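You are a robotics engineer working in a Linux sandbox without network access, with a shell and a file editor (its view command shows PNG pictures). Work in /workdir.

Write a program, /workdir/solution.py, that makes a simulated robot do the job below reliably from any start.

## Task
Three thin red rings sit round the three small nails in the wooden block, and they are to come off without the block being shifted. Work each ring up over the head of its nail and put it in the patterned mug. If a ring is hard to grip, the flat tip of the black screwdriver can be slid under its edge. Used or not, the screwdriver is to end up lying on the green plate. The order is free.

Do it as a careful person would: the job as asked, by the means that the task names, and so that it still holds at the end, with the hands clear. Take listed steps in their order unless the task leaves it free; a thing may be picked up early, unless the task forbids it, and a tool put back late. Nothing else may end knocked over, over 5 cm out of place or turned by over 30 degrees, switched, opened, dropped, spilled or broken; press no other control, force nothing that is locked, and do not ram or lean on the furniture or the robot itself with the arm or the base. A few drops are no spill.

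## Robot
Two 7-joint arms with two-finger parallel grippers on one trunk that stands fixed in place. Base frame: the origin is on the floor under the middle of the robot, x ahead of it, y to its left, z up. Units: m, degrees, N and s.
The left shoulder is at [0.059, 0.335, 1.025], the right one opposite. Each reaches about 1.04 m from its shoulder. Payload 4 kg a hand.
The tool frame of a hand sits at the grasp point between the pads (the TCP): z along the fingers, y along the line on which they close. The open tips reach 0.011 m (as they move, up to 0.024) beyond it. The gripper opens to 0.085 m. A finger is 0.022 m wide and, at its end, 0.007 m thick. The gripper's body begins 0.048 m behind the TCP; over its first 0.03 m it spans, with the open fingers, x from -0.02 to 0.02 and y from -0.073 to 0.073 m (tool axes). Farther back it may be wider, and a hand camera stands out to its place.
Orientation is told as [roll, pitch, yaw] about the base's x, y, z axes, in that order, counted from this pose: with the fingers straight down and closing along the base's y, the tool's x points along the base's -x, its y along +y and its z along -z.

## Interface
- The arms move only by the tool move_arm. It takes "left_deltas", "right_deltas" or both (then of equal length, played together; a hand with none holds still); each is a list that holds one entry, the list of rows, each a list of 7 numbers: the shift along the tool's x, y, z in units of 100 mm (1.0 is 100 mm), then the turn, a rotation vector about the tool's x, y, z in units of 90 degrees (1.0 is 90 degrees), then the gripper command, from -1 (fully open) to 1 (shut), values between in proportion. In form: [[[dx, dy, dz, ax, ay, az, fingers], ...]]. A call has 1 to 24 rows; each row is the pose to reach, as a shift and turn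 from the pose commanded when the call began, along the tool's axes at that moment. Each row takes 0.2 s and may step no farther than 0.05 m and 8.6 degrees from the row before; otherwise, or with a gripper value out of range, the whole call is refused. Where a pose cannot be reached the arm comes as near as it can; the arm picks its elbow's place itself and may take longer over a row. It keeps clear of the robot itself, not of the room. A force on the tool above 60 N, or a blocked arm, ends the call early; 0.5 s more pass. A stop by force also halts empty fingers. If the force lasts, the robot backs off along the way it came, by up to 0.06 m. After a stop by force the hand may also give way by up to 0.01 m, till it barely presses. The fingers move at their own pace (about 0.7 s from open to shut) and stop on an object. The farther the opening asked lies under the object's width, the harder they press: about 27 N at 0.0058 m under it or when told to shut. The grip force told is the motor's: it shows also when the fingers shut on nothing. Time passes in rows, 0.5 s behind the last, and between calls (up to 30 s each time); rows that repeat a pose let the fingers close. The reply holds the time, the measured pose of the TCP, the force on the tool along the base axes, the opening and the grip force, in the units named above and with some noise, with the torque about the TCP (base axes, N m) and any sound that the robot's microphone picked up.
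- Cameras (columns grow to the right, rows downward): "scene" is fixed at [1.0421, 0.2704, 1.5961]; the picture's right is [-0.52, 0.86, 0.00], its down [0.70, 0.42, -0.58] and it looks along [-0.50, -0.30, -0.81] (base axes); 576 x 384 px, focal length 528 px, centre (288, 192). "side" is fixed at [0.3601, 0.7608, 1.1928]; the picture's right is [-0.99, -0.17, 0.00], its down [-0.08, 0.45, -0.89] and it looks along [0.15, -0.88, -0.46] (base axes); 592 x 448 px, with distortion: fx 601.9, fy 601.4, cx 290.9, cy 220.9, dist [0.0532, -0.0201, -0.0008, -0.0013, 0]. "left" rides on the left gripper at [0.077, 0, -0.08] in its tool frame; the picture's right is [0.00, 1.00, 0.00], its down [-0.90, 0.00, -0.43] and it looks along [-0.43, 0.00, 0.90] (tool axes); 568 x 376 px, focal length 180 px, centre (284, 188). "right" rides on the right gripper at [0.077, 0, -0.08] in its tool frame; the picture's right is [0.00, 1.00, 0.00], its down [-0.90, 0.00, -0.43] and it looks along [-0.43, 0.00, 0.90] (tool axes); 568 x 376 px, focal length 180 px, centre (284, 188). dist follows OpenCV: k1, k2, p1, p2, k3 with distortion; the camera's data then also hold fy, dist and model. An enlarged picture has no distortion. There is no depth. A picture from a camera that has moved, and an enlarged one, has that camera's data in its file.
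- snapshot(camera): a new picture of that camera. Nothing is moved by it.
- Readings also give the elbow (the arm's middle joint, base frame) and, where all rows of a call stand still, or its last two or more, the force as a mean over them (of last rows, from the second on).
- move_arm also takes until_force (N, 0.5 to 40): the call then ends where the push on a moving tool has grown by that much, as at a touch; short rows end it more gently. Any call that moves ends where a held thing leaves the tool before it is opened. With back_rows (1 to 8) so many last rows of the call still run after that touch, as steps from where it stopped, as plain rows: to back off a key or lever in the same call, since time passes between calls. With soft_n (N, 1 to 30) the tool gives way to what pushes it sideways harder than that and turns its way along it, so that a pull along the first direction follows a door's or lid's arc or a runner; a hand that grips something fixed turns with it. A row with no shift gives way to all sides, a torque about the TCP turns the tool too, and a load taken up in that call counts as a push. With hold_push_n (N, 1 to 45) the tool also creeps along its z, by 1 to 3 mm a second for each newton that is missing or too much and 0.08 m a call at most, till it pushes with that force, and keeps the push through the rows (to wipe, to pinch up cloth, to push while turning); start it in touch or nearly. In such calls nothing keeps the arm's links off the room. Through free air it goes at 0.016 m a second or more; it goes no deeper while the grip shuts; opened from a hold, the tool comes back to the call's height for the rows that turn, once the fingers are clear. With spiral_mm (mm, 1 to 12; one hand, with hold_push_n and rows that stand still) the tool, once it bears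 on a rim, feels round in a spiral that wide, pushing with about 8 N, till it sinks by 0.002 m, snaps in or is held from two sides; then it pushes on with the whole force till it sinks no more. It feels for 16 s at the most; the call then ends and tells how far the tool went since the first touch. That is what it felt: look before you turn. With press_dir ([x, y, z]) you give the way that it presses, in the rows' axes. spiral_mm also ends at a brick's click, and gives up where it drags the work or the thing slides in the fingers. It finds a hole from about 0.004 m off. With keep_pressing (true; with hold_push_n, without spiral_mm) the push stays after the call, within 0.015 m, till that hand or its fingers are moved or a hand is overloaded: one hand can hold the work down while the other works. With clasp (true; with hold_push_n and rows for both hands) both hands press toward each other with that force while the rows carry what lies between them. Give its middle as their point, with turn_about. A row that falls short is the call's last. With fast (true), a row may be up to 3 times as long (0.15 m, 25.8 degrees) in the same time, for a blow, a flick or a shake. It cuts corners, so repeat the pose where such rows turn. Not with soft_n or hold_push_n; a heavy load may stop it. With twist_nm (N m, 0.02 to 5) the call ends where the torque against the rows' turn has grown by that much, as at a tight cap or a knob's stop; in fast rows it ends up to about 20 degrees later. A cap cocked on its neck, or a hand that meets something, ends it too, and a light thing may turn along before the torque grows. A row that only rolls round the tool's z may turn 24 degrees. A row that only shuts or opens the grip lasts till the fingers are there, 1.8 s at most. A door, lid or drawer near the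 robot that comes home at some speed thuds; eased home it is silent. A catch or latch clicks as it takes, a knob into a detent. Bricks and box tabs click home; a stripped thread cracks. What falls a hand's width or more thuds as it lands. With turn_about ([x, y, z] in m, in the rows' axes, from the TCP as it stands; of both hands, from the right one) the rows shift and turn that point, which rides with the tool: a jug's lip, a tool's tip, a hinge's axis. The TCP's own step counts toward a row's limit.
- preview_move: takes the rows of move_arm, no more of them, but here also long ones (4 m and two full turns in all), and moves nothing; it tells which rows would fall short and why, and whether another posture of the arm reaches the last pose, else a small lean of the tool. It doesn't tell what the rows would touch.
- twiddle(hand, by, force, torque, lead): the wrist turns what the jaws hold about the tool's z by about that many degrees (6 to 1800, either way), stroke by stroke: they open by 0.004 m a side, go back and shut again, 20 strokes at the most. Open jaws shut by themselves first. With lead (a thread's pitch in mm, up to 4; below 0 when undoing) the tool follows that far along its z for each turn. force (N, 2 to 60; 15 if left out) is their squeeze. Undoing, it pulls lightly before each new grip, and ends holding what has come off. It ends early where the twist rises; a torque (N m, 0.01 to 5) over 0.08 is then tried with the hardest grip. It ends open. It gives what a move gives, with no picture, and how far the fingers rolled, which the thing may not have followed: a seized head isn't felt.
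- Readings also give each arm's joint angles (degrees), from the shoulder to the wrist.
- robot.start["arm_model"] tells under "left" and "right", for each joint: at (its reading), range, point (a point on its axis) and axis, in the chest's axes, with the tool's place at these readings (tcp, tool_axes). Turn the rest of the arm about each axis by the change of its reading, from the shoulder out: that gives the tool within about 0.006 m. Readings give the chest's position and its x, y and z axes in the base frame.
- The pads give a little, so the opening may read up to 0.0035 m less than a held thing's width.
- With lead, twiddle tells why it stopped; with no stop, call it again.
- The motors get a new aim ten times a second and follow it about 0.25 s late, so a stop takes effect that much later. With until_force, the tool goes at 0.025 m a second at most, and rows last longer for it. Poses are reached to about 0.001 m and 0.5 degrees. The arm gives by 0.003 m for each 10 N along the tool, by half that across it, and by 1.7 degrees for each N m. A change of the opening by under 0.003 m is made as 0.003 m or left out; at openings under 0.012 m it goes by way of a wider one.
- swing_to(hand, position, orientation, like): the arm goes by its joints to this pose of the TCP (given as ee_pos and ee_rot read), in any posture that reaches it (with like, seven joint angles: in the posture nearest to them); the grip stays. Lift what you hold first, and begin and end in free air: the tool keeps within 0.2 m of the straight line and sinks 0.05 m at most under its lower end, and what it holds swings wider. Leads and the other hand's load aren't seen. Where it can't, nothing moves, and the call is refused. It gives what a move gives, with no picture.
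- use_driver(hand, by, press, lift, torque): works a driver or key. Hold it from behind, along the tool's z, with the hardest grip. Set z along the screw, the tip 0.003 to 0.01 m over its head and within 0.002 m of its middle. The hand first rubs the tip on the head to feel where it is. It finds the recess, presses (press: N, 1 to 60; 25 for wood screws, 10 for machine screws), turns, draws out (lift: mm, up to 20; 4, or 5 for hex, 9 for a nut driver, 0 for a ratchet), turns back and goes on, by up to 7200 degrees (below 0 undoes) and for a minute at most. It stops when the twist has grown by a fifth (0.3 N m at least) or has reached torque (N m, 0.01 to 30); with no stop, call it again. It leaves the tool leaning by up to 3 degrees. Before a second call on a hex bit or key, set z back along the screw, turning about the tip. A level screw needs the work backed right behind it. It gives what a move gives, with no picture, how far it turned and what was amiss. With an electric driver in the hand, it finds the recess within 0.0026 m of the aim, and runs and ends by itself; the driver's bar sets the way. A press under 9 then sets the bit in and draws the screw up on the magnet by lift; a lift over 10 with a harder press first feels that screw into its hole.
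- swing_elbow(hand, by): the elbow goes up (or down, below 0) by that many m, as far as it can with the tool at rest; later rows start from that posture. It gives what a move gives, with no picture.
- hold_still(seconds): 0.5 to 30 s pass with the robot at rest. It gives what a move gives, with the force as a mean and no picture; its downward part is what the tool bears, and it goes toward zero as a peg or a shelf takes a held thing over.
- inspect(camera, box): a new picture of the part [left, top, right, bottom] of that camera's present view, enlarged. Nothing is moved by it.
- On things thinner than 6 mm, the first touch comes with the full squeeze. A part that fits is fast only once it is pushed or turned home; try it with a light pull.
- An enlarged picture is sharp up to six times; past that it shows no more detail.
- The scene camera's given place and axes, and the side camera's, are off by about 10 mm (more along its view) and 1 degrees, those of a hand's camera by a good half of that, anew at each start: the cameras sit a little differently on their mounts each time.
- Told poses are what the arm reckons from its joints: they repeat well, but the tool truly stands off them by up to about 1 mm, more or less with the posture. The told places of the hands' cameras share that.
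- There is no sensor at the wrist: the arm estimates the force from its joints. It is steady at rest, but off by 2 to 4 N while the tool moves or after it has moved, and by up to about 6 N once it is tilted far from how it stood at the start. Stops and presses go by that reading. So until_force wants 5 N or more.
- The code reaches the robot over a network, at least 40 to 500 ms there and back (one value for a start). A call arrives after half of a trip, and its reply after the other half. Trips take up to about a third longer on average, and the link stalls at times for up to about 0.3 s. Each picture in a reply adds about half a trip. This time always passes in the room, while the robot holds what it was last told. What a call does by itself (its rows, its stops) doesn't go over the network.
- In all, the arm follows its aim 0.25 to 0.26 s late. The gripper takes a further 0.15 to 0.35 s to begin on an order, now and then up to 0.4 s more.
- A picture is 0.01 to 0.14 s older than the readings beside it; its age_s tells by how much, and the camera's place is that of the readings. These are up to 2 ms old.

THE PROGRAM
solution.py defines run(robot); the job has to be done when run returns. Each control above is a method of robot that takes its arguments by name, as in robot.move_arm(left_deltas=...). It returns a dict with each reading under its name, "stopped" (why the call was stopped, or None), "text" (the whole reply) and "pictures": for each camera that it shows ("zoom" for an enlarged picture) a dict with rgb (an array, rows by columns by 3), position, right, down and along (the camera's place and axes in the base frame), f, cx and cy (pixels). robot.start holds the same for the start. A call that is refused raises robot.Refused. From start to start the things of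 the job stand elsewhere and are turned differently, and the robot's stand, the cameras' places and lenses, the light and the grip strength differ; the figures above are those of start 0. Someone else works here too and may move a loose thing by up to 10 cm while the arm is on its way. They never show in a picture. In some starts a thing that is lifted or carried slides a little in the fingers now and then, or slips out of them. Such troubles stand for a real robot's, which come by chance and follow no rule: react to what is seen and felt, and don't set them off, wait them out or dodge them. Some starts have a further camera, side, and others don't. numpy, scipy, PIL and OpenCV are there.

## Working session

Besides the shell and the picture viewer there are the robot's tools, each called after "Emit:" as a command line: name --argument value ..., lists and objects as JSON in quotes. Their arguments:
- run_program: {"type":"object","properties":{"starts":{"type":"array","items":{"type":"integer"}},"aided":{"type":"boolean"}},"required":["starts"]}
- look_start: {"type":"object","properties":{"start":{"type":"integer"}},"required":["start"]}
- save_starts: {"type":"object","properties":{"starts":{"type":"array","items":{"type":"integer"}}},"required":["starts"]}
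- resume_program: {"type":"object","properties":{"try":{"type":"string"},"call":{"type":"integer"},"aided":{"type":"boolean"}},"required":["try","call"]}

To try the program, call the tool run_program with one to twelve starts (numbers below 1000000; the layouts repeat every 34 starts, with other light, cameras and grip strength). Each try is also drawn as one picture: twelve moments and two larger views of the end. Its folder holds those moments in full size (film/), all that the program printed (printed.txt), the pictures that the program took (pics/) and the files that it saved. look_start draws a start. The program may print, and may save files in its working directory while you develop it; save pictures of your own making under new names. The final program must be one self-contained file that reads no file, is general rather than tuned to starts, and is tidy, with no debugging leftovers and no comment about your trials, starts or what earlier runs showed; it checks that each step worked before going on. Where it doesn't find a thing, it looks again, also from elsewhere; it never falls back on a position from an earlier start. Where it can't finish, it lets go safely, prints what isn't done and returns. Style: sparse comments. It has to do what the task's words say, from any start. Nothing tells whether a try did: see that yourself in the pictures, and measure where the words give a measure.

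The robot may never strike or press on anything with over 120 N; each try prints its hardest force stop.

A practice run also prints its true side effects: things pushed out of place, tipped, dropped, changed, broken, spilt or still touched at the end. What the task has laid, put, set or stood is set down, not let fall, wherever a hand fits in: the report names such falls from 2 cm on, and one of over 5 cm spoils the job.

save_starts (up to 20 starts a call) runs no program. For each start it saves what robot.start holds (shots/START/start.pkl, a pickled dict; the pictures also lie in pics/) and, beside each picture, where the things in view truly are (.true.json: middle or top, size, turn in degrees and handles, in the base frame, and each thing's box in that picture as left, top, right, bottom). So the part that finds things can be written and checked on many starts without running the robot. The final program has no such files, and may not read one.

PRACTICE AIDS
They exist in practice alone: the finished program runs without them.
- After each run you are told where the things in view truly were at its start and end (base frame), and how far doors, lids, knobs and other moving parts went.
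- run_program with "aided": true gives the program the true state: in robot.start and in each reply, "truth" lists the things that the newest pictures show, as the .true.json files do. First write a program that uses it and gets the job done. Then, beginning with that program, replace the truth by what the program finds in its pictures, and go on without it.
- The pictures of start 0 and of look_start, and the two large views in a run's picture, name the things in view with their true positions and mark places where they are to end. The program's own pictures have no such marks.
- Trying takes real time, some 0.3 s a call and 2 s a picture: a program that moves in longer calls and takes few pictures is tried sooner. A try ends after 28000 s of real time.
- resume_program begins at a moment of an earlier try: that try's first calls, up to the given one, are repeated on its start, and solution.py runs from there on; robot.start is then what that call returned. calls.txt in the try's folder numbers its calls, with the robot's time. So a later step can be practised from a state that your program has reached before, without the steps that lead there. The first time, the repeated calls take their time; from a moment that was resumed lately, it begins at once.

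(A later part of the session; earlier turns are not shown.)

```bash
cd /workdir; cat src/a_head.py src/d_bench.py
```

```text
"""Lay the screwdriver on the plate, and lift the three rings off their nails into the mug."""
import heapq
from collections import namedtuple
from contextlib import suppress
from functools import partial
from itertools import combinations, islice, product

import cv2
import numpy as np
from numpy.linalg import norm
from scipy.ndimage import gaussian_filter
from scipy.optimize import least_squares
from scipy.spatial import ConvexHull
from scipy.spatial.transform import Rotation

# Sizes of the things, in metres. Angles are in degrees throughout.
RING_R, RING_H = 0.0125, 0.0035
NAIL_H, HEAD_R, NAIL_PITCH = 0.0235, 0.0042, 0.08
BLOCK_L, BLOCK_W, BLOCK_H = 0.26, 0.089, 0.089
MUG_R, MUG_BORE, MUG_H = 0.034, 0.0308, 0.081
PLATE_R, PLATE_H = 0.115, 0.022
PLATE_PROFILE = ([0.058, 0.075, PLATE_R], [0.006, 0.016, PLATE_H])
# The screwdriver's origin is the place where it is gripped; its x runs toward the tip.
HANDLE_R, DRIVER_MIDDLE, DRIVER_TIP = 0.0158, 0.06, 0.167
HANDLE_PROFILE = ([-0.047, -0.04, -0.01, 0.02, 0.037, 0.05, 0.058],
                  [0.009, 0.0145, HANDLE_R, 0.0145, 0.0112, 0.012, 0.008])

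MAX_OPENING, WRIST_LENGTH, WRIST_RANGE, ROLL_RANGE = 0.085, 0.31, (0.24, 0.72), 165
RING_OPEN, RING_GRIP, RING_RELEASE, RING_RIDE = 0.036, 0.020, 0.029, 0.0013
DRIVER_OPEN, DRIVER_OFFSET, DRIVER_REST = 0.046, 0.048, 0.029
UP = np.array([0.0, 0.0, 1.0])
DOWN = np.diag([-1.0, 1.0, -1.0])

Pose = namedtuple("Pose", "p R")
Outline = namedtuple("Outline", "points normals thickness")
Fit = namedtuple("Fit", "p yaw growth support", defaults=(0.0, 0.0, 0.0))
Kind = namedtuple("Kind", "name height radius scores find")


class Setback(Exception):
    """A step did not work; it may be tried again."""


class NoWay(Setback):
    """The arm in use cannot get there."""


def turn(yaw=0.0, pitch=0.0, roll=0.0):
    return Rotation.from_euler("xyz", [roll, pitch, yaw], degrees=True).as_matrix()


def tilt(lean):
    return Rotation.from_rotvec([lean[1], -lean[0], 0.0], degrees=True).as_matrix()


def facing(stance):
    """The hand's orientation for a stance: its yaw, and the fingers' lean toward x and y."""
    return tilt(stance[1:]) @ turn(stance[0]) @ DOWN


def stance_of(R):
    level = norm(R[:2, 2])
    lean = R[:2, 2] * np.degrees(np.arctan2(level, -R[2, 2])) / max(level, 1e-9)
    return np.append(heading(-tilt(lean).T @ R[:, 0]), lean)


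def angle_between(a, b):
    return np.degrees(np.arccos(np.clip((np.trace(a.T @ b) - 1) / 2, -1.0, 1.0)))


def wrap(angle):
    return (angle + 180.0) % 360.0 - 180.0


def heading(v):
    return np.degrees(np.arctan2(v[1], v[0]))


def at_height(p, z):
    return np.array([p[0], p[1], z])


def apart(a, b):
    return norm(np.subtract(a, b)[..., :2], axis=-1)


def shifted(pose, by):
    return Pose(pose.p + by, pose.R)


def raised_to(pose, z):
    return Pose(at_height(pose.p, z), pose.R)


def backed(pose, by):
    return shifted(pose, -by * pose.R[:, 2])


def backed_to(pose, z):
    return backed(pose, (pose.p[2] - z) / pose.R[2, 2])


def placed(points, pose):
    return points @ pose.R.T + pose.p


def spokes(n):
    a = np.arange(n) * 2 * np.pi / n
    return np.stack([np.cos(a), np.sin(a), np.zeros(n)], axis=1)


def box_points(low, high, n=3):
    return np.array(list(product(*(np.linspace(a, b, n) for a, b in zip(low, high)))))


def tip_reach(opening):
    """How far the fingertips stand beyond the TCP; they swing forward as they close."""
    return np.sqrt(0.0575 ** 2 - (0.037 - (MAX_OPENING - opening) / 2) ** 2) - 0.033


def hand_parts(opening):
    """Surface points of the hand in its tool frame, as a list of convex parts."""
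    tip, gap = tip_reach(opening), opening / 2
    # Sections through a finger: z, inner y, outer y, half width.
    pad = [(tip, gap, gap + 0.007, 0.011), (tip - 0.004, gap, gap + 0.014, 0.011),
           (tip - 0.036, gap, gap + 0.015, 0.011)]
    links = [(tip - 0.037, gap + 0.005, gap + 0.024, 0.014), (tip - 0.051, gap, gap + 0.032, 0.019),
             (-0.075, 0.01, 0.068, 0.02)]
    parts = []
    for sections, side in product((pad, links), (-1, 1)):
        levels = np.vstack([np.linspace(a, b, 2 + int((a[0] - b[0]) / 0.007))
                            for a, b in zip(sections, sections[1:])])
        parts.append(np.array([(x, side * y, z) for z, inner, outer, half in levels
                               for x in (-half, 0, half) for y in (inner, outer)]))
    parts.append(box_points((-0.02, -0.03, -0.075), (0.02, 0.03, -0.048)))
    return parts


def hand_points(opening):
    wrist = [0.047 * spokes(12) - z * UP for z in np.arange(0.08, 0.36, 0.03)]
    cameras = [box_points((0.06, -0.018, -0.12), (0.102, 0.018, -0.074)),
               box_points((0.04, -0.047, -0.19), (0.088, 0.047, -0.14)),
               box_points((-0.068, -0.022, -0.14), (-0.04, 0.022, -0.085))]
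    return np.vstack(hand_parts(opening) + wrist + cameras)


def driver_points(slide):
    """Surface points of a screwdriver that may have slid this far along itself."""
    girth = spokes(8)[:, [2, 0, 1]]
    return np.vstack([girth * np.interp(x, *HANDLE_PROFILE, right=0.004) + [x, 0, 0]
                      for x in np.linspace(HANDLE_PROFILE[0][0] - slide, DRIVER_TIP + slide, 26)])


def disc_distance(points, centre, radius, top):
    return np.hypot(np.maximum(apart(points, centre) - radius, 0), np.maximum(points[:, 2] - top, 0))


class Bench:
    """What is known of the things on the table, and the choice of hand poses among them."""

    def __init__(self):
        self.table = 0.0
        self.places = {}
        self.rings = []
        self.mug_handle = None
        self.mishaps = []

    @property
    def cruise(self):
        """A height of the TCP at which the hand passes over all the job's things."""
        return self.table + BLOCK_H + 0.078

    def set_block(self, rings):
        self.table = rings[0, 2] - RING_H / 2 - BLOCK_H
        self.places[BLOCK] = Fit(rings.mean(axis=0), heading(rings[2] - rings[0]))

    def spot(self, kind):
        p = self.places[kind].p
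        return at_height(p, (self.ground(p) if kind is DRIVER else self.table) + kind.height)

    def frame(self, kind):
        return Pose(self.spot(kind), turn(self.places[kind].yaw))

    def nails(self):
        return placed(np.outer([-1, 0, 1], [NAIL_PITCH, 0, 0]), self.frame(BLOCK))

    def ground(self, p):
        return self.table + np.interp(apart(p, self.places[PLATE].p), *PLATE_PROFILE, right=0.0)

    def off_block(self, points):
        top, R = self.frame(BLOCK)
        half = np.array([BLOCK_L, BLOCK_W, BLOCK_H]) / 2
        return norm(np.maximum(np.abs((points - top) @ R + half * UP) - half, 0), axis=-1)

    def ring_place(self, view, pixel):
        """Where a ring seen at this pixel lies: on the block, the plate or the table."""
        p = view.onto(pixel, self.table + BLOCK_H + RING_H / 2)
        if self.off_block(p) > RING_H:
            for _ in range(3):
                p = view.onto(pixel, self.ground(p) + RING_H / 2)
        return p

    def clearance(self, points, at_driver):
        points = points[points[:, 2] < self.cruise]
        mug, (grip, R) = self.spot(MUG), self.frame(DRIVER)
        handle = mug, MUG_R + 0.03
        if self.mug_handle is not None:
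            handle = mug + (MUG_R + 0.015) * turn(self.mug_handle)[:, 0], 0.015
        gaps = [self.off_block(points), disc_distance(points, mug, MUG_R, mug[2]),
                disc_distance(points, *handle, mug[2] - 0.01)]
        gaps += [disc_distance(points, nail, HEAD_R, nail[2] + NAIL_H) for nail in self.nails()]
        gaps += [disc_distance(points, ring.p, RING_R, ring.p[2] + RING_H) for ring in self.rings]
        over_plate = apart(points, self.places[PLATE].p) < PLATE_R + 0.003
        if not at_driver:
            local = (points - grip) @ R
            along = np.clip(local[:, 0], HANDLE_PROFILE[0][0], DRIVER_TIP)
            gaps.append(norm(local - np.outer(along, [1, 0, 0]), axis=1)
                        - np.interp(along, *HANDLE_PROFILE, right=0.004))
        gaps.append(np.where(over_plate, points[:, 2] - self.ground(points), 1.0))
        return np.min(gaps, initial=1.0)

    def hides(self, point, eye):
        sight, mug = np.linspace(point, eye, 16)[2:], self.spot(MUG)
        return min(self.off_block(sight).min(), disc_distance(sight, mug, MUG_R, mug[2]).min()) < 0.008

    def overhang(self, arm, points):
        """A cost for reaching beyond the area spanned by the shoulder and the things: there may be a wall."""
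        corners = [placed(block_outline().points, self.frame(BLOCK)), self.spot(MUG) + MUG_R * spokes(8),
                   self.spot(PLATE) + PLATE_R * spokes(16), arm.shoulder + 0.15 * spokes(6),
                   self.spot(DRIVER) + 0.05 * spokes(6)]
        sides = ConvexHull(np.vstack(corners)[:, :2]).equations
        return max(0, (points[:, :2] @ sides[:, :2].T + sides[:, 2]).max()) / 0.03

    def mistrust(self, poses):
        """A cost for holding the hand as it was held when something went wrong at the same place."""
        return sum(max(0, 3 - angle_between(mishap.R, poses[-1].R) / 30) for mishap in self.mishaps
                   if min(apart(mishap.p, [pose.p for pose in poses[-2:]])) < 0.03)

    def transit(self, arm, poses):
        """Up, across and down to the first pose, then straight on through the others."""
        if apart(arm.pose.p, poses[0].p) < 0.03:
            return poses
        z = min(max(arm.pose.p[2], poses[0].p[2]), self.cruise)
        low = [pose for pose in (arm.pose, poses[0]) if pose.p[2] < z - 0.005]
        return [raised_to(pose, z) for pose in low] + poses

    def costs(self, arm, poses, body, at_driver):
        """The costs of a way, with those that are quick to reckon first."""
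        yield arm.effort(poses)
        end = placed(body, poses[-1])
        yield 0.0 if self.clearance(end, at_driver) > 0.002 else np.inf
        yield self.overhang(arm, end) + self.mistrust(poses)
        yield sum(self.overhang(arm, backed(via, WRIST_LENGTH).p[None]) for via in poses[:-2])
        steps = arm.route(self.transit(arm, poses), 0.02)
        gap = self.clearance(np.vstack([placed(body, pose) for pose in steps]), at_driver)
        yield max(0, 0.008 - gap) / 0.002 if gap > 0.002 else np.inf

    def choose(self, arm, options, body, at_driver=False):
        """Of (cost, poses) options, the best that the arm can follow with room around `body`."""
        queue = sorted((cost, i, poses, self.costs(arm, poses, body, at_driver or arm.load == DRIVER.name))
                       for i, (cost, poses) in enumerate(options))
        refused = []
        while queue and len(refused) < 12:
            cost, i, poses, costs = heapq.heappop(queue)
            if any(angle_between(R, poses[-1].R) < 10 for R in refused):
                continue
            more = next(costs, None)
            if more is None:
                if arm.can_follow(self.transit(arm, poses)):
                    return poses
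                refused.append(poses[-1].R)
            elif np.isfinite(more):
                heapq.heappush(queue, (cost + more, i, poses, costs))
        raise NoWay(f"the {arm.name} arm has no clear way")

    def vantage(self, arm, point, z, stance=None, lead=0.045):
        """A pose at height z with the point ahead of the fingers, and by `lead` toward the camera's side."""
        options = []
        for option in product(range(-180, 180, 20), range(-32, 33, 8), range(-32, 33, 8)):
            if norm(option[1:]) > 36:
                continue
            R = facing(option)
            off = np.subtract(option, option[:1] + (0, 0) if stance is None else stance)
            pose = backed_to(Pose(point - lead * R[:, 0], R), z)
            options.append((abs(wrap(off[0])) / 20 + norm(off[1:]) / 8, [pose]))
        return self.choose(arm, options, arm.body())

    def rest_plan(self, arm):
        """A pose high up in front of the arm's own shoulder."""
        options = [(abs(x - 0.33) / 0.05 + lean / 15,
                    [Pose(at_height(arm.shoulder + [x, 0, 0], self.table + 0.385), facing((yaw, lean, 0)))])
                   for x, yaw, lean in product((0.33, 0.39), range(-180, 180, 20), (0, 15))]
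        return self.choose(arm, options, arm.body())

    def ring_plan(self, arm, ring):
        """Poses over a ring and just short of the surface under it, with both fingertips level."""
        fingers, options = hand_points(RING_OPEN), []
        yaws = self.places[BLOCK].yaw + np.arange(0, 360, 10)
        if ring.yaw is not None:
            yaws = ring.yaw + np.array([0, 180])
        for yaw, pitch in product(yaws, (-10, -6, -3, 0, 3, 6, 10, 15, 22)):
            R = turn(yaw, pitch) @ DOWN
            if self.hides(ring.p, at_height(ring.p, self.cruise) + R @ arm.mount.p):
                continue
            lowest = (fingers @ R[2]).min()
            for along_pad in (0.0, -0.006, 0.006):
                pinch = R @ [along_pad, 0, tip_reach(RING_OPEN)]
                cost = abs(pitch) / 5 + abs(along_pad) / 0.004 + (pinch[2] - lowest) / 0.001
                ready = Pose(at_height(ring.p - pinch, ring.p[2] - RING_H / 2 + 0.008 - lowest), R)
                if pinch[2] - lowest < 0.0022:
                    options.append((cost, [raised_to(ready, self.cruise), ready]))
        return self.choose(arm, options, fingers)

    def mug_plan(self, arm):
        """Poses with the mug in full view, and with the fingertips just above its mouth."""
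        mouth, options = self.spot(MUG), []
        for yaw, pitch in product(range(0, 360, 10), range(-8, 25, 4)):
            R = turn(yaw, pitch) @ DOWN
            centre = mouth - 0.006 * R[:, 2]
            hover = backed_to(Pose(centre - 0.014 * R[:, 0], R), self.cruise)
            options.append((abs(pitch) / 8, [hover, Pose(at_height(centre, mouth[2] + 0.038), R)]))
        return self.choose(arm, options, arm.body())

    def driver_plan(self, arm):
        """Poses over the handle and astride it, the fingertips as deep as the table allows."""
        (grip, level), fingers, options = self.frame(DRIVER), hand_points(DRIVER_OPEN), []
        for flip, roll, pitch in product((0, 180), range(-30, 31, 3), range(-15, 51, 5)):
            R = level @ turn(flip, 0, roll) @ turn(0, pitch) @ DOWN
            pose = backed_to(Pose(grip, R), grip[2] - HANDLE_R + 0.0035 - (fingers @ R[2]).min())
            depth = tip_reach(2 * HANDLE_R) - norm(pose.p - grip)
            if depth > 0.001:
                cost = max(0, 0.012 - depth) / 0.003 + abs(roll) / 15 + abs(pitch) / 15
                options.append((cost, [backed_to(pose, self.cruise), pose]))
        return self.choose(arm, options, fingers, at_driver=True)

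    def plate_plan(self, arm):
        """A way to the plate for the screwdriver in the hand: low and round the block where it can be."""
        held, along, options = arm.held, self.frame(BLOCK).R[:, 0], []
        for yaw, roll, pitch in product(range(0, 360, 15), range(-20, 21, 5), (0, -4)):
            R = turn(yaw, pitch, roll) @ held.R.T
            p = self.spot(PLATE) - DRIVER_OFFSET * turn(yaw)[:, 0]
            ready = Pose(at_height(p, self.table + DRIVER_REST + 0.014) - R @ held.p, R)
            if not np.isfinite(arm.effort([ready])):
                continue
            cost = abs(roll) / 8 + abs(pitch) / 4
            for rise, share in ((0.026, 0.0), (0.026, 0.7), (0.026, 1.0), (0.06, 0.0), (0.115, 0.0)):
                hover = shifted(ready, rise * UP)
                corner = shifted(raised_to(arm.pose, hover.p[2]), share * along * (along @ (hover.p - arm.pose.p)))
                options.append((cost + share / 2 + rise / 0.03, [corner, hover, ready]))
            options.append((cost + 5, [arm.pose, backed_to(arm.pose, hover.p[2]), hover, ready]))
        return self.choose(arm, options, arm.body())

    def driver_on_plate(self):
        ends = placed(np.outer([-0.03, DRIVER_MIDDLE, DRIVER_TIP - 0.03], [1, 0, 0]), self.frame(DRIVER))
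        return np.all(apart(ends, self.spot(PLATE)) < [PLATE_R, PLATE_R / 2, PLATE_R + 0.01])
```

```bash
cd /workdir; cat src/e_job.py
```

```text
class Job:
    def __init__(self, robot):
        self.robot = robot
        self.arms = [Arm(robot, name) for name in ("left", "right")]
        self.bench = Bench()
        self.missed = {}
        self.row_whole = True
        self.delivered = 0

    def take_stock(self):
        """Rough places of all the things, from the views that the robot has at hand."""
        bench = self.bench
        for shift in ((0, 0, 0), (0, 0, 0), (0.08, -0.12, 0), (-0.16, 0, 0), (0, 0.24, 0)):
            for arm in self.arms:
                if any(shift) and arm.can_follow([shifted(arm.pose, shift)]):
                    arm.move([shifted(arm.pose, shift)])
            views = [arm.look() for arm in self.arms] + [self.scene_view()]
            rows = [row for row in map(find_ring_row, views) if row is not None]
            if rows:
                break
        else:
            raise Setback("the rings on the block were not found")
        bench.set_block(min(rows, key=lambda row: sum(norm(row[1] - other[1]) for other in rows)))
        for kind in (PLATE, MUG, DRIVER):
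            near = at_height(bench.spot(BLOCK), bench.table + kind.height)
            bench.places[kind] = Fit(likely_places(kind, views, near)[0])

    def scene_view(self):
        return View(self.robot.snapshot(camera="scene")["pictures"]["scene"])

    def use_arm_for(self, *points):
        """Take the arm that is nearest to these points, with the other one out of its way."""
        usable = [arm for arm in self.arms if arm.fix is not None or self.row_whole]
        self.arm = min(usable, key=lambda arm: max(apart(points, arm.shoulder)) + min(0.1 * arm.balks, 0.25))
        self.park(self.arms[self.arm is self.arms[0]])
        if self.arm.fix is None:
            self.calibrate()

    def park(self, arm):
        self.rise(arm)
        if apart(arm.pose.p, arm.shoulder + [0.36, 0, 0]) > 0.04 or arm.pose.p[2] < self.bench.table + 0.37:
            with suppress(Setback):
                arm.move(self.bench.rest_plan(arm))

    def rise(self, arm):
        z, lifted = self.bench.cruise, shifted(arm.pose, 0.03 * UP)
        if arm.pose.p[2] < z - 0.005:
            ways = sorted([[backed_to(arm.pose, z)], [raised_to(arm.pose, z)]], key=arm.effort)
            arm.move(next(filter(arm.can_follow, ways), [lifted, backed_to(lifted, z)]), 0.02)

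    def go(self, poses):
        self.arm.move(self.bench.transit(self.arm, poses), 0.025 if self.arm.load else 0.04)
        self.arm.raise_elbow()
        self.arm.check_load()

    def calibrate(self):
        """Find how the hand camera really sits, from four views of the three rings."""
        arm, bench = self.arm, self.bench
        views = [self.see_ring_row()]
        rings = bench.nails() + UP * RING_H / 2
        azimuth = heading(rings[1] - arm.shoulder)
        way = -np.sign(arm.roll) * arm.roll_sign
        first = arm.twist(arm.pose) + azimuth + way * max(abs(arm.roll) - 135, 0)
        for k in range(3):
            if not bench.places[MUG].support:
                self.scan(MUG)
            # The lean swings against the yaw, so that each view tilts the hand in another way.
            stance = (first + 70 * k * way, *(18 * turn(azimuth - 60 * (k - 1) * way)[:2, 0]))
            self.go(bench.vantage(arm, rings[1], rings[1, 2] + 0.11, stance))
            views.append(arm.look(rings[1], NAIL_PITCH + 0.05))
        fix = None
        for search in (0.03, 0.005):
            sightings = []
            for view, (index, ring) in product([View(v.picture, fix) for v in views], enumerate(rings)):
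                fit = find_ring(view, ring, search)
                if fit and fit.support > 0.6:
                    sightings.append((view, view.project(fit.p), index))
            if len(sightings) < 9:
                raise Setback("too few rings were seen to calibrate the hand camera")
            fix, rings, miss = solve_mount(sightings, rings)
        if miss > 0.002:
            raise Setback("the views of the rings disagree")
        arm.fix = fix
        bench.set_block(rings)
        bench.rings = [Fit(p, None) for p in rings]

    def see_ring_row(self):
        for _ in self.outlooks(self.bench.spot(BLOCK)):
            view = self.arm.look(self.bench.spot(BLOCK), 0.22)
            row = find_ring_row(view)
            if row is not None:
                self.bench.set_block(row)
                return view
        raise Setback("the three rings were not seen from above")

    def outlooks(self, *points):
        """Move the hand camera high over the points, then over places around the block."""
        bench, arm = self.bench, self.arm
        self.rise(arm)
        around = bench.spot(BLOCK) + 0.17 * spokes(4) @ bench.frame(BLOCK).R.T
        for target in [*points, *sorted(around, key=lambda p: apart(p, points[-1]))]:
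            try:
                poses = bench.vantage(arm, target, bench.table + 0.27)
            except NoWay:
                continue
            self.go(poses)
            yield

    def sight(self, kind):
        """Look where a thing was and, unless it is plainly there, as far as someone may have moved it."""
        near, fits = self.bench.spot(kind), []
        for search in (0.02, 0.13):
            if not fits or fits[0].support < 0.7:
                fits += filter(None, [kind.find(self.arm.look(near, kind.radius + search + 0.01), near, search)])
        if fits:
            self.bench.places[kind] = fits[-1] if fits[-1].support > fits[0].support + 0.05 else fits[0]
        return bool(fits)

    def scan(self, kind):
        """Look for a thing where it was, then all over the table, without moving."""
        bench = self.bench
        if self.sight(kind):
            return True
        near = at_height(bench.spot(BLOCK), bench.table + kind.height)
        for p in likely_places(kind, [self.arm.look(), self.scene_view()], near):
            fit = kind.find(self.arm.look(p, kind.radius + 0.05), p, 0.04)
            if fit:
                bench.places[kind] = fit
                return True
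        return False

    def locate(self, kind):
        if not any(self.scan(kind) for _ in self.outlooks(self.bench.spot(kind))):
            raise Setback(f"the {kind.name} was not found")

    def missed_before(self, kind):
        """Note that a thing is missed; tell whether it was found after all when last missed at this place."""
        before, self.missed[kind] = self.missed.get(kind, np.zeros(3)), self.bench.spot(kind)
        return apart(before, self.missed[kind]) < 0.008

    def track(self, kind):
        """Find a thing again; tell whether the hand could stay where it is."""
        if self.sight(kind) or self.missed_before(kind):
            return True
        self.locate(kind)
        return False

    def confirm(self, kind, seen):
        if not seen and not self.missed_before(kind):
            raise Setback(f"the {kind.name} is no longer where it was")

    def check_block(self):
        known = self.bench.places[BLOCK]
        if self.sight(BLOCK) and apart(known.p, self.bench.spot(BLOCK)) < 0.0025:
            self.bench.places[BLOCK] = known

    def close_in(self, plan, look, slack=0.012):
        """Hover as `plan` says until what `look` sees from there no longer changes the plan."""
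        arm, seen = self.arm, False
        for attempt in range(4):
            *way, hover, last = plan()
            if seen and norm(hover.p - arm.pose.p) < slack and angle_between(hover.R, arm.pose.R) < 12:
                break
            self.go(way + [hover])
            seen = attempt == 3 or look()
        return hover, last

    def put_driver_on_plate(self):
        bench = self.bench
        if not self.arm.load:
            self.use_arm_for(bench.spot(DRIVER), bench.spot(PLATE))
            if self.driver_is_on_plate():
                return
            self.pick_driver()
        self.lay_driver()
        if not self.driver_is_on_plate():
            raise Setback("the screwdriver does not lie well on the plate")

    def driver_is_on_plate(self):
        self.locate(DRIVER)
        self.track(PLATE)
        return self.bench.driver_on_plate()

    def pick_driver(self):
        arm, bench = self.arm, self.bench
        if not self.sight(MUG) and not bench.places[MUG].support:
            with suppress(Setback):
                self.locate(MUG)
        arm.set_fingers(DRIVER_OPEN)

        def look():
            self.check_block()
            return self.track(DRIVER)

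        hover, grasp = self.close_in(lambda: bench.driver_plan(arm), look)
        arm.move([hover])
        if arm.move([backed(grasp, 0.008)], 0.005, guard=8):
            raise Setback("the fingers met something on the way to the handle")
        if arm.feel(backed(grasp, -0.001), 0.002, 6):
            arm.move([backed(arm.pose, 0.0025)])
        arm.set_fingers(0.0)
        if not 0.026 < arm.width < 0.039:
            raise Setback("the handle is not between the fingers")
        grip, R = bench.frame(DRIVER)
        self.confirm(DRIVER, driver_slide(arm.look(), grip, heading(R[:, 0])) < 0.018)
        x = arm.pose.R.T @ R[:, 0] * [1, 0, 1]
        x, y = x / norm(x), np.array([0, -np.sign(x[0]), 0])
        arm.load = DRIVER.name
        arm.held = Pose((grip - arm.pose.p) @ arm.pose.R * [1, 0, 1], np.column_stack([x, y, np.cross(x, y)]))
        arm.move([backed(arm.pose, 0.04)], 0.008)
        arm.check_load()

    def lay_driver(self):
        arm, bench = self.arm, self.bench
        _, ready = self.close_in(lambda: bench.plate_plan(arm), lambda: self.track(PLATE), 0.018)
        if not arm.feel(ready, 0.004, 6):
            arm.feel(shifted(ready, -0.015 * UP), 0.0015, 5)
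        arm.check_load()
        self.let_go(DRIVER_OPEN)
        self.rise(arm)

    def let_go(self, opening):
        arm = self.arm
        if arm.load == DRIVER.name:
            self.bench.places[DRIVER] = Fit(placed(arm.held.p, arm.pose), heading(arm.pose.R @ arm.held.R[:, 0]))
        arm.set_fingers(opening)
        arm.load = None

    def put_rings_in_mug(self):
        bench = self.bench
        while True:
            if not self.arm.load:
                self.use_arm_for(*[ring.p for ring in bench.rings] or [bench.spot(BLOCK)], bench.spot(MUG))
                if not bench.rings and not self.search_rings():
                    return
                self.pick_ring()
            self.drop_ring()

    def see_ring(self, near):
        arm, bench = self.arm, self.bench
        ring = find_ring(arm.look(near, 0.04), near, 0.015)
        nail = min(bench.nails(), key=lambda p: norm(p - near))
        lies_flat = ring and ring.growth < 0.0006
        if lies_flat or norm(nail - near) > 0.035:
            return ring
        self.go(bench.vantage(arm, nail, bench.cruise, lead=arm.mount.p[0]))
        return find_cocked_ring(arm.look(nail + UP * NAIL_H / 2, 0.04), nail, 0.015)

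    def search_rings(self):
        """Look for rings outside the mug: all round while one is missing, else just over the block."""
        arm, bench = self.arm, self.bench
        for _ in islice(self.outlooks(bench.spot(BLOCK), bench.spot(MUG)), 1 if self.delivered >= 3 else None):
            self.check_block()
            self.sight(MUG)
            view, mouth = arm.look(), bench.spot(MUG)
            for pixel, width in view.red_blobs():
                p = bench.ring_place(view, pixel)
                in_mug = apart(view.onto(pixel, mouth[2]), mouth) < MUG_R
                sized = 0.4 < width * view.grain(p) / (2 * RING_R) < 1.8
                if sized and not in_mug and apart(p, bench.spot(BLOCK)) < 0.45:
                    ring = self.see_ring(p)
                    if ring and all(apart(ring.p, other.p) > 0.006 for other in bench.rings):
                        bench.rings.append(ring)
            if bench.rings:
                return True
        return False

    def pick_ring(self):
        arm, bench = self.arm, self.bench
        ring, *bench.rings = sorted(bench.rings, key=lambda fit: apart(fit.p, bench.spot(MUG)))
        arm.set_fingers(RING_OPEN)
        bench.mug_handle = None
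        if ring.p[2] < bench.spot(MUG)[2] - 0.02 and apart(ring.p, bench.spot(MUG)) < 0.1:
            self.locate(MUG)
            bench.mug_handle = find_mug_handle(arm.look(bench.spot(MUG), 0.08), bench.spot(MUG))

        def look():
            nonlocal ring
            ring = self.see_ring(ring.p) if ring.yaw is None else ring
            if not ring:
                raise Setback("the ring is not where it was")
            return True

        _, ready = self.close_in(lambda: bench.ring_plan(arm, ring), look)
        arm.move([raised_to(ready, bench.cruise - 0.012)], 0.02)
        if arm.move([ready], 0.005, guard=8):
            raise Setback("the fingers met something on the way to the ring")
        if not arm.feel(shifted(ready, -0.02 * UP), 0.0007, 5, due=0.015):
            raise Setback("the fingers found no surface under the ring")
        arm.move([shifted(arm.pose, 0.001 * UP)])
        arm.set_fingers(RING_GRIP)
        if not RING_GRIP + 0.002 < arm.width < 2 * RING_R + 0.003:
            raise Setback("the ring is not between the fingers")
        arm.load, self.row_whole = "ring", False
        self.work_over_head(ring)

    def off_nail(self, ring):
        """How far the gripped ring has to go sideways to pass the head of its nail."""
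        if ring.yaw is not None:
            return 0.006 * turn(ring.yaw)[:, 0]
        if min(apart(self.bench.nails(), ring.p)) > RING_R:
            return np.zeros(3)
        view = self.arm.look(ring.p + UP * NAIL_H / 2, 0.03)
        gripped = find_ring(view, ring.p + UP * RING_RIDE, 0.005) or ring
        head = find_nail_head(view, ring.p + UP * (NAIL_H - RING_H / 2), 0.008)
        return np.zeros(3) if head is None else at_height(head - gripped.p, 0.0)

    def work_over_head(self, ring):
        """Lift the ring, centred on its nail; if it catches, lay it back."""
        arm, start, centring = self.arm, self.arm.pose, self.off_nail(ring)
        arm.move([shifted(start, 0.003 * UP), shifted(start, centring + 0.007 * UP)], 0.002)
        if arm.move([shifted(start, centring + 0.034 * UP)], 0.003, guard=6):
            arm.feel(shifted(start, centring), 0.003, 8)
            self.let_go(RING_OPEN)
            raise Setback("the ring caught on the nail's head")
        arm.check_load()

    def confirm_mug(self):
        mouth = self.bench.spot(MUG)
        self.confirm(MUG, find_mug(self.arm.look(mouth, MUG_R + 0.02), mouth, 0.003, least=0.2))

    def drop_ring(self):
        arm, bench = self.arm, self.bench
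        self.rise(arm)
        _, ready = self.close_in(lambda: bench.mug_plan(arm), lambda: self.track(MUG))
        arm.move([ready], 0.012)
        self.confirm_mug()
        arm.feel(shifted(ready, -0.043 * UP), 0.003, 5)
        if arm.pose.p[2] > ready.p[2] - 0.03:
            raise Setback("the fingers did not get into the mug")
        self.confirm_mug()
        arm.check_load()
        arm.set_fingers(RING_RELEASE)
        arm.set_fingers(RING_GRIP)
        if arm.grips():
            raise Setback("the ring stayed between the fingers")
        arm.load = None
        self.delivered += 1
        arm.move([ready], 0.008)
        self.rise(arm)

    def recover(self):
        """After a setback: unless the hand still has its load, free it and get it clear."""
        arm = self.arm
        arm.raise_elbow()
        if not (arm.load and arm.grips()):
            self.bench.rings = []
            self.let_go(arm.width + 0.008 if arm.opening <= RING_GRIP else arm.opening)
            self.rise(arm)

    def set_down(self):
        """Lower whatever is still in the hand until it rests, and leave it."""
        arm = self.arm
        if arm.load:
            with suppress(Setback):
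                arm.feel(raised_to(arm.pose, self.bench.table), 0.004, 5)
            self.let_go(arm.width + 0.008)
            self.rise(arm)

    def persist(self, step, tries):
        troubles = (Setback, self.robot.Refused)
        for _ in range(tries):
            try:
                step()
                return True
            except troubles as setback:
                print(f"Setback: {setback}.")
                if isinstance(setback, NoWay):
                    self.arm.balks += 1
                elif self.arm.grips() or not self.arm.load:
                    self.bench.mishaps.append(self.arm.aim)
                with suppress(*troubles):
                    self.recover()
        with suppress(*troubles):
            self.set_down()
        return False


def run(robot):
    job = Job(robot)
    if not job.persist(job.take_stock, 2):
        print("Not done: the rings are still on their nails, and the screwdriver is not on the plate.")
        return
    job.persist(job.put_driver_on_plate, 10)
    cleared = job.persist(job.put_rings_in_mug, 20)
    laid = job.persist(job.put_driver_on_plate, 5)
    job.persist(lambda: job.park(job.arm), 2)
    if not cleared:
        print(f"Not done: only {job.delivered} of the three rings were put in the mug.")
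    elif job.delivered < 3:
        print("Not sure: a ring slipped and was not found again. It may have fallen into the mug.")
    if not laid:
        print("Not done: the screwdriver is not known to lie on the plate.")
```

View /workdir/runs/043_start2084/film.png

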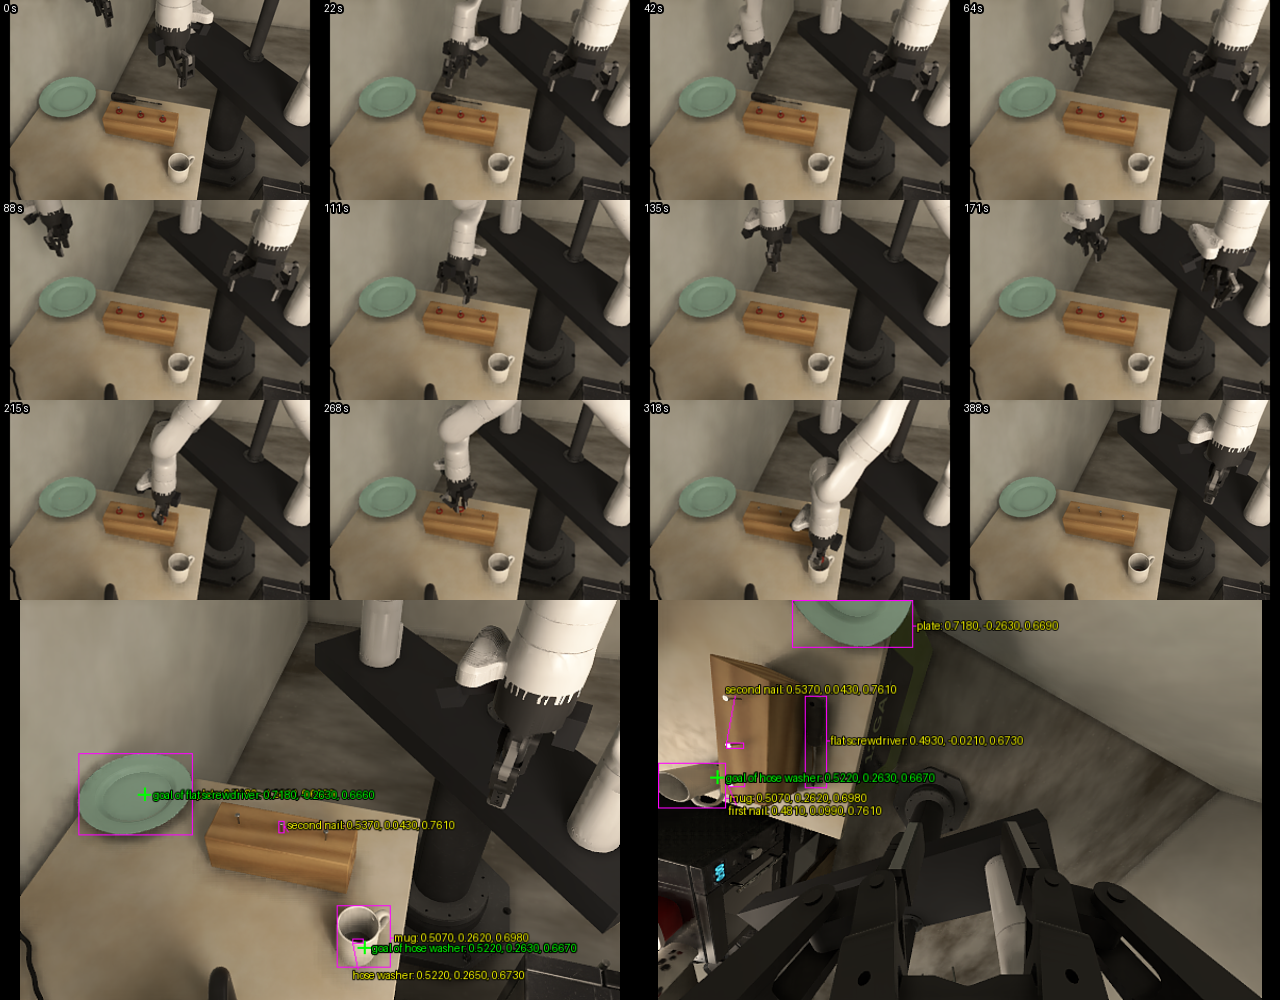

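```bash
cd /workdir; cat src/c_arm.py; cat runs/043_start2084/calls.txt | head -80; ls runs/043_start2084/pics | head -100; ls runs/043_start2084/film
```

```text
class Arm:
    def __init__(self, robot, name):
        self.robot, self.name = robot, name
        self.read(robot.start)
        model = robot.start["arm_model"][name]
        self.shoulder = np.add(robot.start["chest position"], model["point"][1])
        self.roll_sign = np.sign(model["axis"][6][2])
        self.lens = robot.start["pictures"][name]
        eye, axes = camera_pose(self.lens, np.zeros(6))
        self.mount = Pose((eye - self.pose.p) @ self.pose.R, self.pose.R.T @ axes)
        self.fix = None
        self.aim = self.pose
        self.opening = MAX_OPENING
        self.load = None
        self.held = None
        self.balks = 0

    def read(self, reply):
        R = turn(*reply[f"{self.name}_ee_rot"][::-1]) @ DOWN
        self.pose = Pose(np.array(reply[f"{self.name}_ee_pos"]), R)
        self.width = reply[f"{self.name}_grip_width"]
        self.bend, self.roll = reply[f"{self.name}_joint angles"][5:]
        self.elbow = np.array(reply[f"{self.name}_elbow"])
        return reply

    def body(self):
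        """Surface points of the hand, and of the screwdriver if it is held, in the tool frame."""
        load = [placed(driver_points(0.02), self.held)] if self.load == DRIVER.name else []
        return np.vstack([hand_points(self.width)] + load)

    def view(self, picture):
        hand = [placed(part, self.pose) for part in hand_parts(min(self.width, MAX_OPENING))]
        return View(picture, self.fix, hand)

    def look(self, centre=None, half=0.0):
        """The hand camera's whole view, or its enlargement of a level square about `centre`."""
        if centre is None:
            return self.view(self.robot.snapshot(camera=self.name)["pictures"][self.name])
        axes = self.pose.R @ self.mount.R
        told = dict(zip(("right", "down", "along"), axes.T), position=placed(self.mount.p, self.pose))
        pixels = View({**self.lens, **told}, self.fix).project(centre + half * spokes(16))
        size = np.array(self.lens["rgb"].shape[1::-1])
        low, high = np.clip(pixels.min(axis=0), 0, size), np.clip(pixels.max(axis=0), 0, size)
        extent = np.maximum(high - low, 64)
        low = np.clip((low + high - extent) / 2, 0, size - extent)
        box = [int(v) for v in np.append(low, low + extent)]
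        return self.view(self.robot.inspect(camera=self.name, box=box)["pictures"]["zoom"])

    def wrist(self, pose):
        return backed(pose, WRIST_LENGTH).p - self.shoulder

    def twist(self, pose):
        return stance_of(pose.R)[0] - heading(self.wrist(pose))

    def roll_at(self, pose):
        """Roughly where the last joint would stand at this pose."""
        return wrap(self.roll + self.roll_sign * (self.twist(pose) - self.twist(self.pose)))

    def effort(self, poses):
        """A cost for going through these poses; infinite if they lie farther out of range than the arm does now."""
        spans = np.array([norm(self.wrist(pose)) for pose in [self.pose] + poses])
        rolls = np.array([self.roll] + [self.roll_at(pose) for pose in poses])
        margins = np.array([np.minimum(spans - WRIST_RANGE[0], WRIST_RANGE[1] - spans) / 0.04,
                            (ROLL_RANGE - np.abs(rolls)) / 30])
        least = margins[:, 1:].min(axis=1)
        if np.any(least < np.minimum(margins[:, 0] - 0.1, 0)):
            return np.inf
        return np.abs(np.diff(rolls)).sum() / 200 + np.maximum(1 - least, 0).sum()

    def leg(self, a, b, step):
        """Small steps from a to b, turning the way round that the last joint allows."""
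        start = stance_of(a.R)
        change = stance_of(b.R) - start
        swing = wrap(heading(self.wrist(b)) - heading(self.wrist(a)))
        change[0] = self.roll_sign * (self.roll_at(b) - self.roll_at(a)) + swing
        n = int(max(norm(b.p - a.p) / step, norm(change) / 7)) + 1
        return [Pose(a.p + t * (b.p - a.p), facing(start + t * change)) for t in np.linspace(0, 1, n + 1)[1:]]

    def route(self, poses, step):
        """Small steps through the poses; a long leg bows outward rather than pass close to the shoulder."""
        steps = []
        for a, b in zip([self.pose] + poses, poses):
            leg = self.leg(a, b, step)
            via = min(leg, key=lambda pose: norm(self.wrist(pose)))
            if apart(a.p, b.p) > 0.15 and norm(self.wrist(via)) < WRIST_RANGE[0]:
                outward = at_height(self.wrist(via), 0.0)
                via = shifted(via, outward * ((WRIST_RANGE[0] + 0.04) / norm(outward) - 1))
                leg = self.leg(a, via, step) + self.leg(via, b, step)
            steps += leg
        return steps

    def rows(self, poses):
        p, R = self.pose
        rows, last = [], np.zeros(3)
        for pose in poses:
            spin = Rotation.from_matrix(R.T @ pose.R).as_rotvec(degrees=True)
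            # Past a half turn, the rotation vector has to keep its direction.
            last = spin * (1 - 360 / norm(spin)) if norm(spin - last) > 180 else spin
            rows.append([*(pose.p - p) @ R * 10, *last / 90, 1 - 2 * self.opening / MAX_OPENING])
        return {f"{self.name}_deltas": [np.array(rows).tolist()]}

    def can_follow(self, poses):
        steps = self.route(poses, 0.03)
        reply = self.robot.preview_move(**self.rows(steps[::-(len(steps) // 24 + 1)][::-1]))
        return "every row is in reach" in reply["text"]

    def move(self, poses, step=0.04, guard=None):
        """Go through the poses. With a guard force, stop at a touch and tell whether there was one."""
        steps, self.aim = self.route(poses, step), poses[-1]
        options = {"until_force": guard} if guard else {}
        for first in range(0, len(steps), 23):
            reply = self.read(self.robot.move_arm(**self.rows(steps[first:first + 23]), **options))
            if guard and "as much as was asked" in (reply["stopped"] or ""):
                return True
            if reply["stopped"]:
                raise Setback(f"the {self.name} arm stopped: {reply['stopped']}")
            goal = steps[:first + 23][-1]
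            if norm(goal.p - self.pose.p) > 0.006 or angle_between(goal.R, self.pose.R) > 2.5:
                raise Setback(f"the {self.name} arm fell short")
        return False

    def feel(self, goal, step, guard, due=0.005):
        """Move to the goal and tell whether something was met. A touch before it is due has to repeat."""
        last = goal.p
        while self.move([goal], step, guard):
            if norm(self.pose.p - goal.p) < due or norm(self.pose.p - last) < 0.003:
                return True
            last = self.pose.p
        return False

    def raise_elbow(self):
        """Swing the elbow back up if it has drifted out, unless the wrist would flip over or run out of roll."""
        aside = (self.elbow - self.shoulder) @ turn(heading(self.wrist(self.pose)))[:, 1]
        if abs(aside) > 0.13 and abs(self.bend) > 30 and abs(self.roll) < 120:
            self.read(self.robot.swing_elbow(hand=self.name, by=0.3))

    def set_fingers(self, opening):
        self.opening = opening
        self.read(self.robot.move_arm(**self.rows([self.pose] * 3)))

    def grips(self):
        """Whether something keeps the fingers apart."""
        return self.width > max(self.opening + 0.0015, 0.015)

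    def check_load(self):
        if self.load and not self.grips():
            raise Setback(f"the {self.load} slipped out of the fingers")
1 0.3 s snapshot
2 0.9 s snapshot
3 1.5 s snapshot
4 9.6 s preview_move
5 11.6 s move_arm
6 12.3 s preview_move
7 14.9 s move_arm
8 15.3 s inspect
9 15.9 s inspect
10 16.9 s preview_move
11 18.4 s move_arm
12 18.8 s inspect
13 19.5 s preview_move
14 22.3 s move_arm
15 22.7 s inspect
16 23.5 s preview_move
17 26.8 s move_arm
18 27.2 s inspect
19 29.5 s preview_move
20 31.5 s move_arm
21 31.9 s inspect
22 34.3 s inspect
23 34.8 s inspect
24 35.4 s inspect
25 37.8 s move_arm
26 38.4 s preview_move
27 41.6 s move_arm
28 42.0 s inspect
29 42.6 s inspect
30 43.6 s inspect
31 46.4 s preview_move
32 47.4 s move_arm
33 52.9 s move_arm
34 54.5 s move_arm
35 56.4 s move_arm
36 58.6 s move_arm
37 60.5 s move_arm
38 60.8 s preview_move
39 63.3 s move_arm
40 63.8 s preview_move
41 65.3 s move_arm
42 65.6 s inspect
43 68.1 s inspect
44 69.5 s inspect
45 70.2 s inspect
46 70.8 s inspect
47 73.2 s move_arm
48 75.5 s move_arm
49 76.1 s preview_move
50 77.6 s move_arm
51 78.0 s inspect
52 80.2 s inspect
53 80.7 s inspect
54 81.6 s preview_move
55 84.0 s move_arm
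56 84.4 s inspect
57 85.0 s inspect
58 85.7 s inspect
59 87.5 s move_arm
60 90.3 s move_arm
61 90.9 s preview_move
62 93.2 s move_arm
63 93.6 s inspect
64 95.3 s inspect
65 95.9 s inspect
66 96.5 s inspect
67 98.3 s move_arm
68 100.3 s move_arm
69 100.7 s preview_move
70 103.5 s move_arm
71 104.1 s preview_move
72 107.5 s move_arm
73 107.8 s inspect
74 108.6 s preview_move
75 110.8 s move_arm
76 111.2 s inspect
77 112.0 s preview_move
78 114.6 s move_arm
79 115.0 s inspect
80 115.6 s preview_move
000_left.json
000_left.png
000_right.json
000_right.png
000_scene.json
000_scene.png
000_side.json
000_side.png
001_left.json
001_left.png
002_right.json
002_right.png
003_scene.json
003_scene.png
010_zoom.json
010_zoom.png
011_zoom.json
011_zoom.png
014_zoom.json
014_zoom.png
018_zoom.json
018_zoom.png
021_zoom.json
021_zoom.png
025_zoom.json
025_zoom.png
026_zoom.json
026_zoom.png
027_zoom.json
027_zoom.png
029_zoom.json
029_zoom.png
034_zoom.json
034_zoom.png
035_zoom.json
035_zoom.png
036_zoom.json
036_zoom.png
052_zoom.json
052_zoom.png
053_zoom.json
053_zoom.png
054_zoom.json
054_zoom.png
056_zoom.json
056_zoom.png
057_zoom.json
057_zoom.png
063_zoom.json
063_zoom.png
064_zoom.json
064_zoom.png
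065_zoom.json
065_zoom.png
069_zoom.json
069_zoom.png
070_zoom.json
070_zoom.png
071_zoom.json
071_zoom.png
078_zoom.json
078_zoom.png
079_zoom.json
079_zoom.png
080_zoom.json
080_zoom.png
081_zoom.json
081_zoom.png
090_zoom.json
090_zoom.png
094_zoom.json
094_zoom.png
097_zoom.json
097_zoom.png
101_zoom.json
101_zoom.png
104_zoom.json
104_zoom.png
105_zoom.json
105_zoom.png
106_zoom.json
106_zoom.png
108_zoom.json
108_zoom.png
109_zoom.json
109_zoom.png
110_zoom.json
110_zoom.png
118_zoom.json
118_zoom.png
120_zoom.json
120_zoom.png
121_zoom.json
121_zoom.png
122_zoom.json
122_zoom.png
123_zoom.json
123_zoom.png
129_zoom.json
129_zoom.png
00_0s.png
01_22s.png
02_42s.png
03_64s.png
04_88s.png
05_111s.png
06_135s.png
07_171s.png
08_215s.png
09_268s.png
10_318s.png
11_388s.png
```

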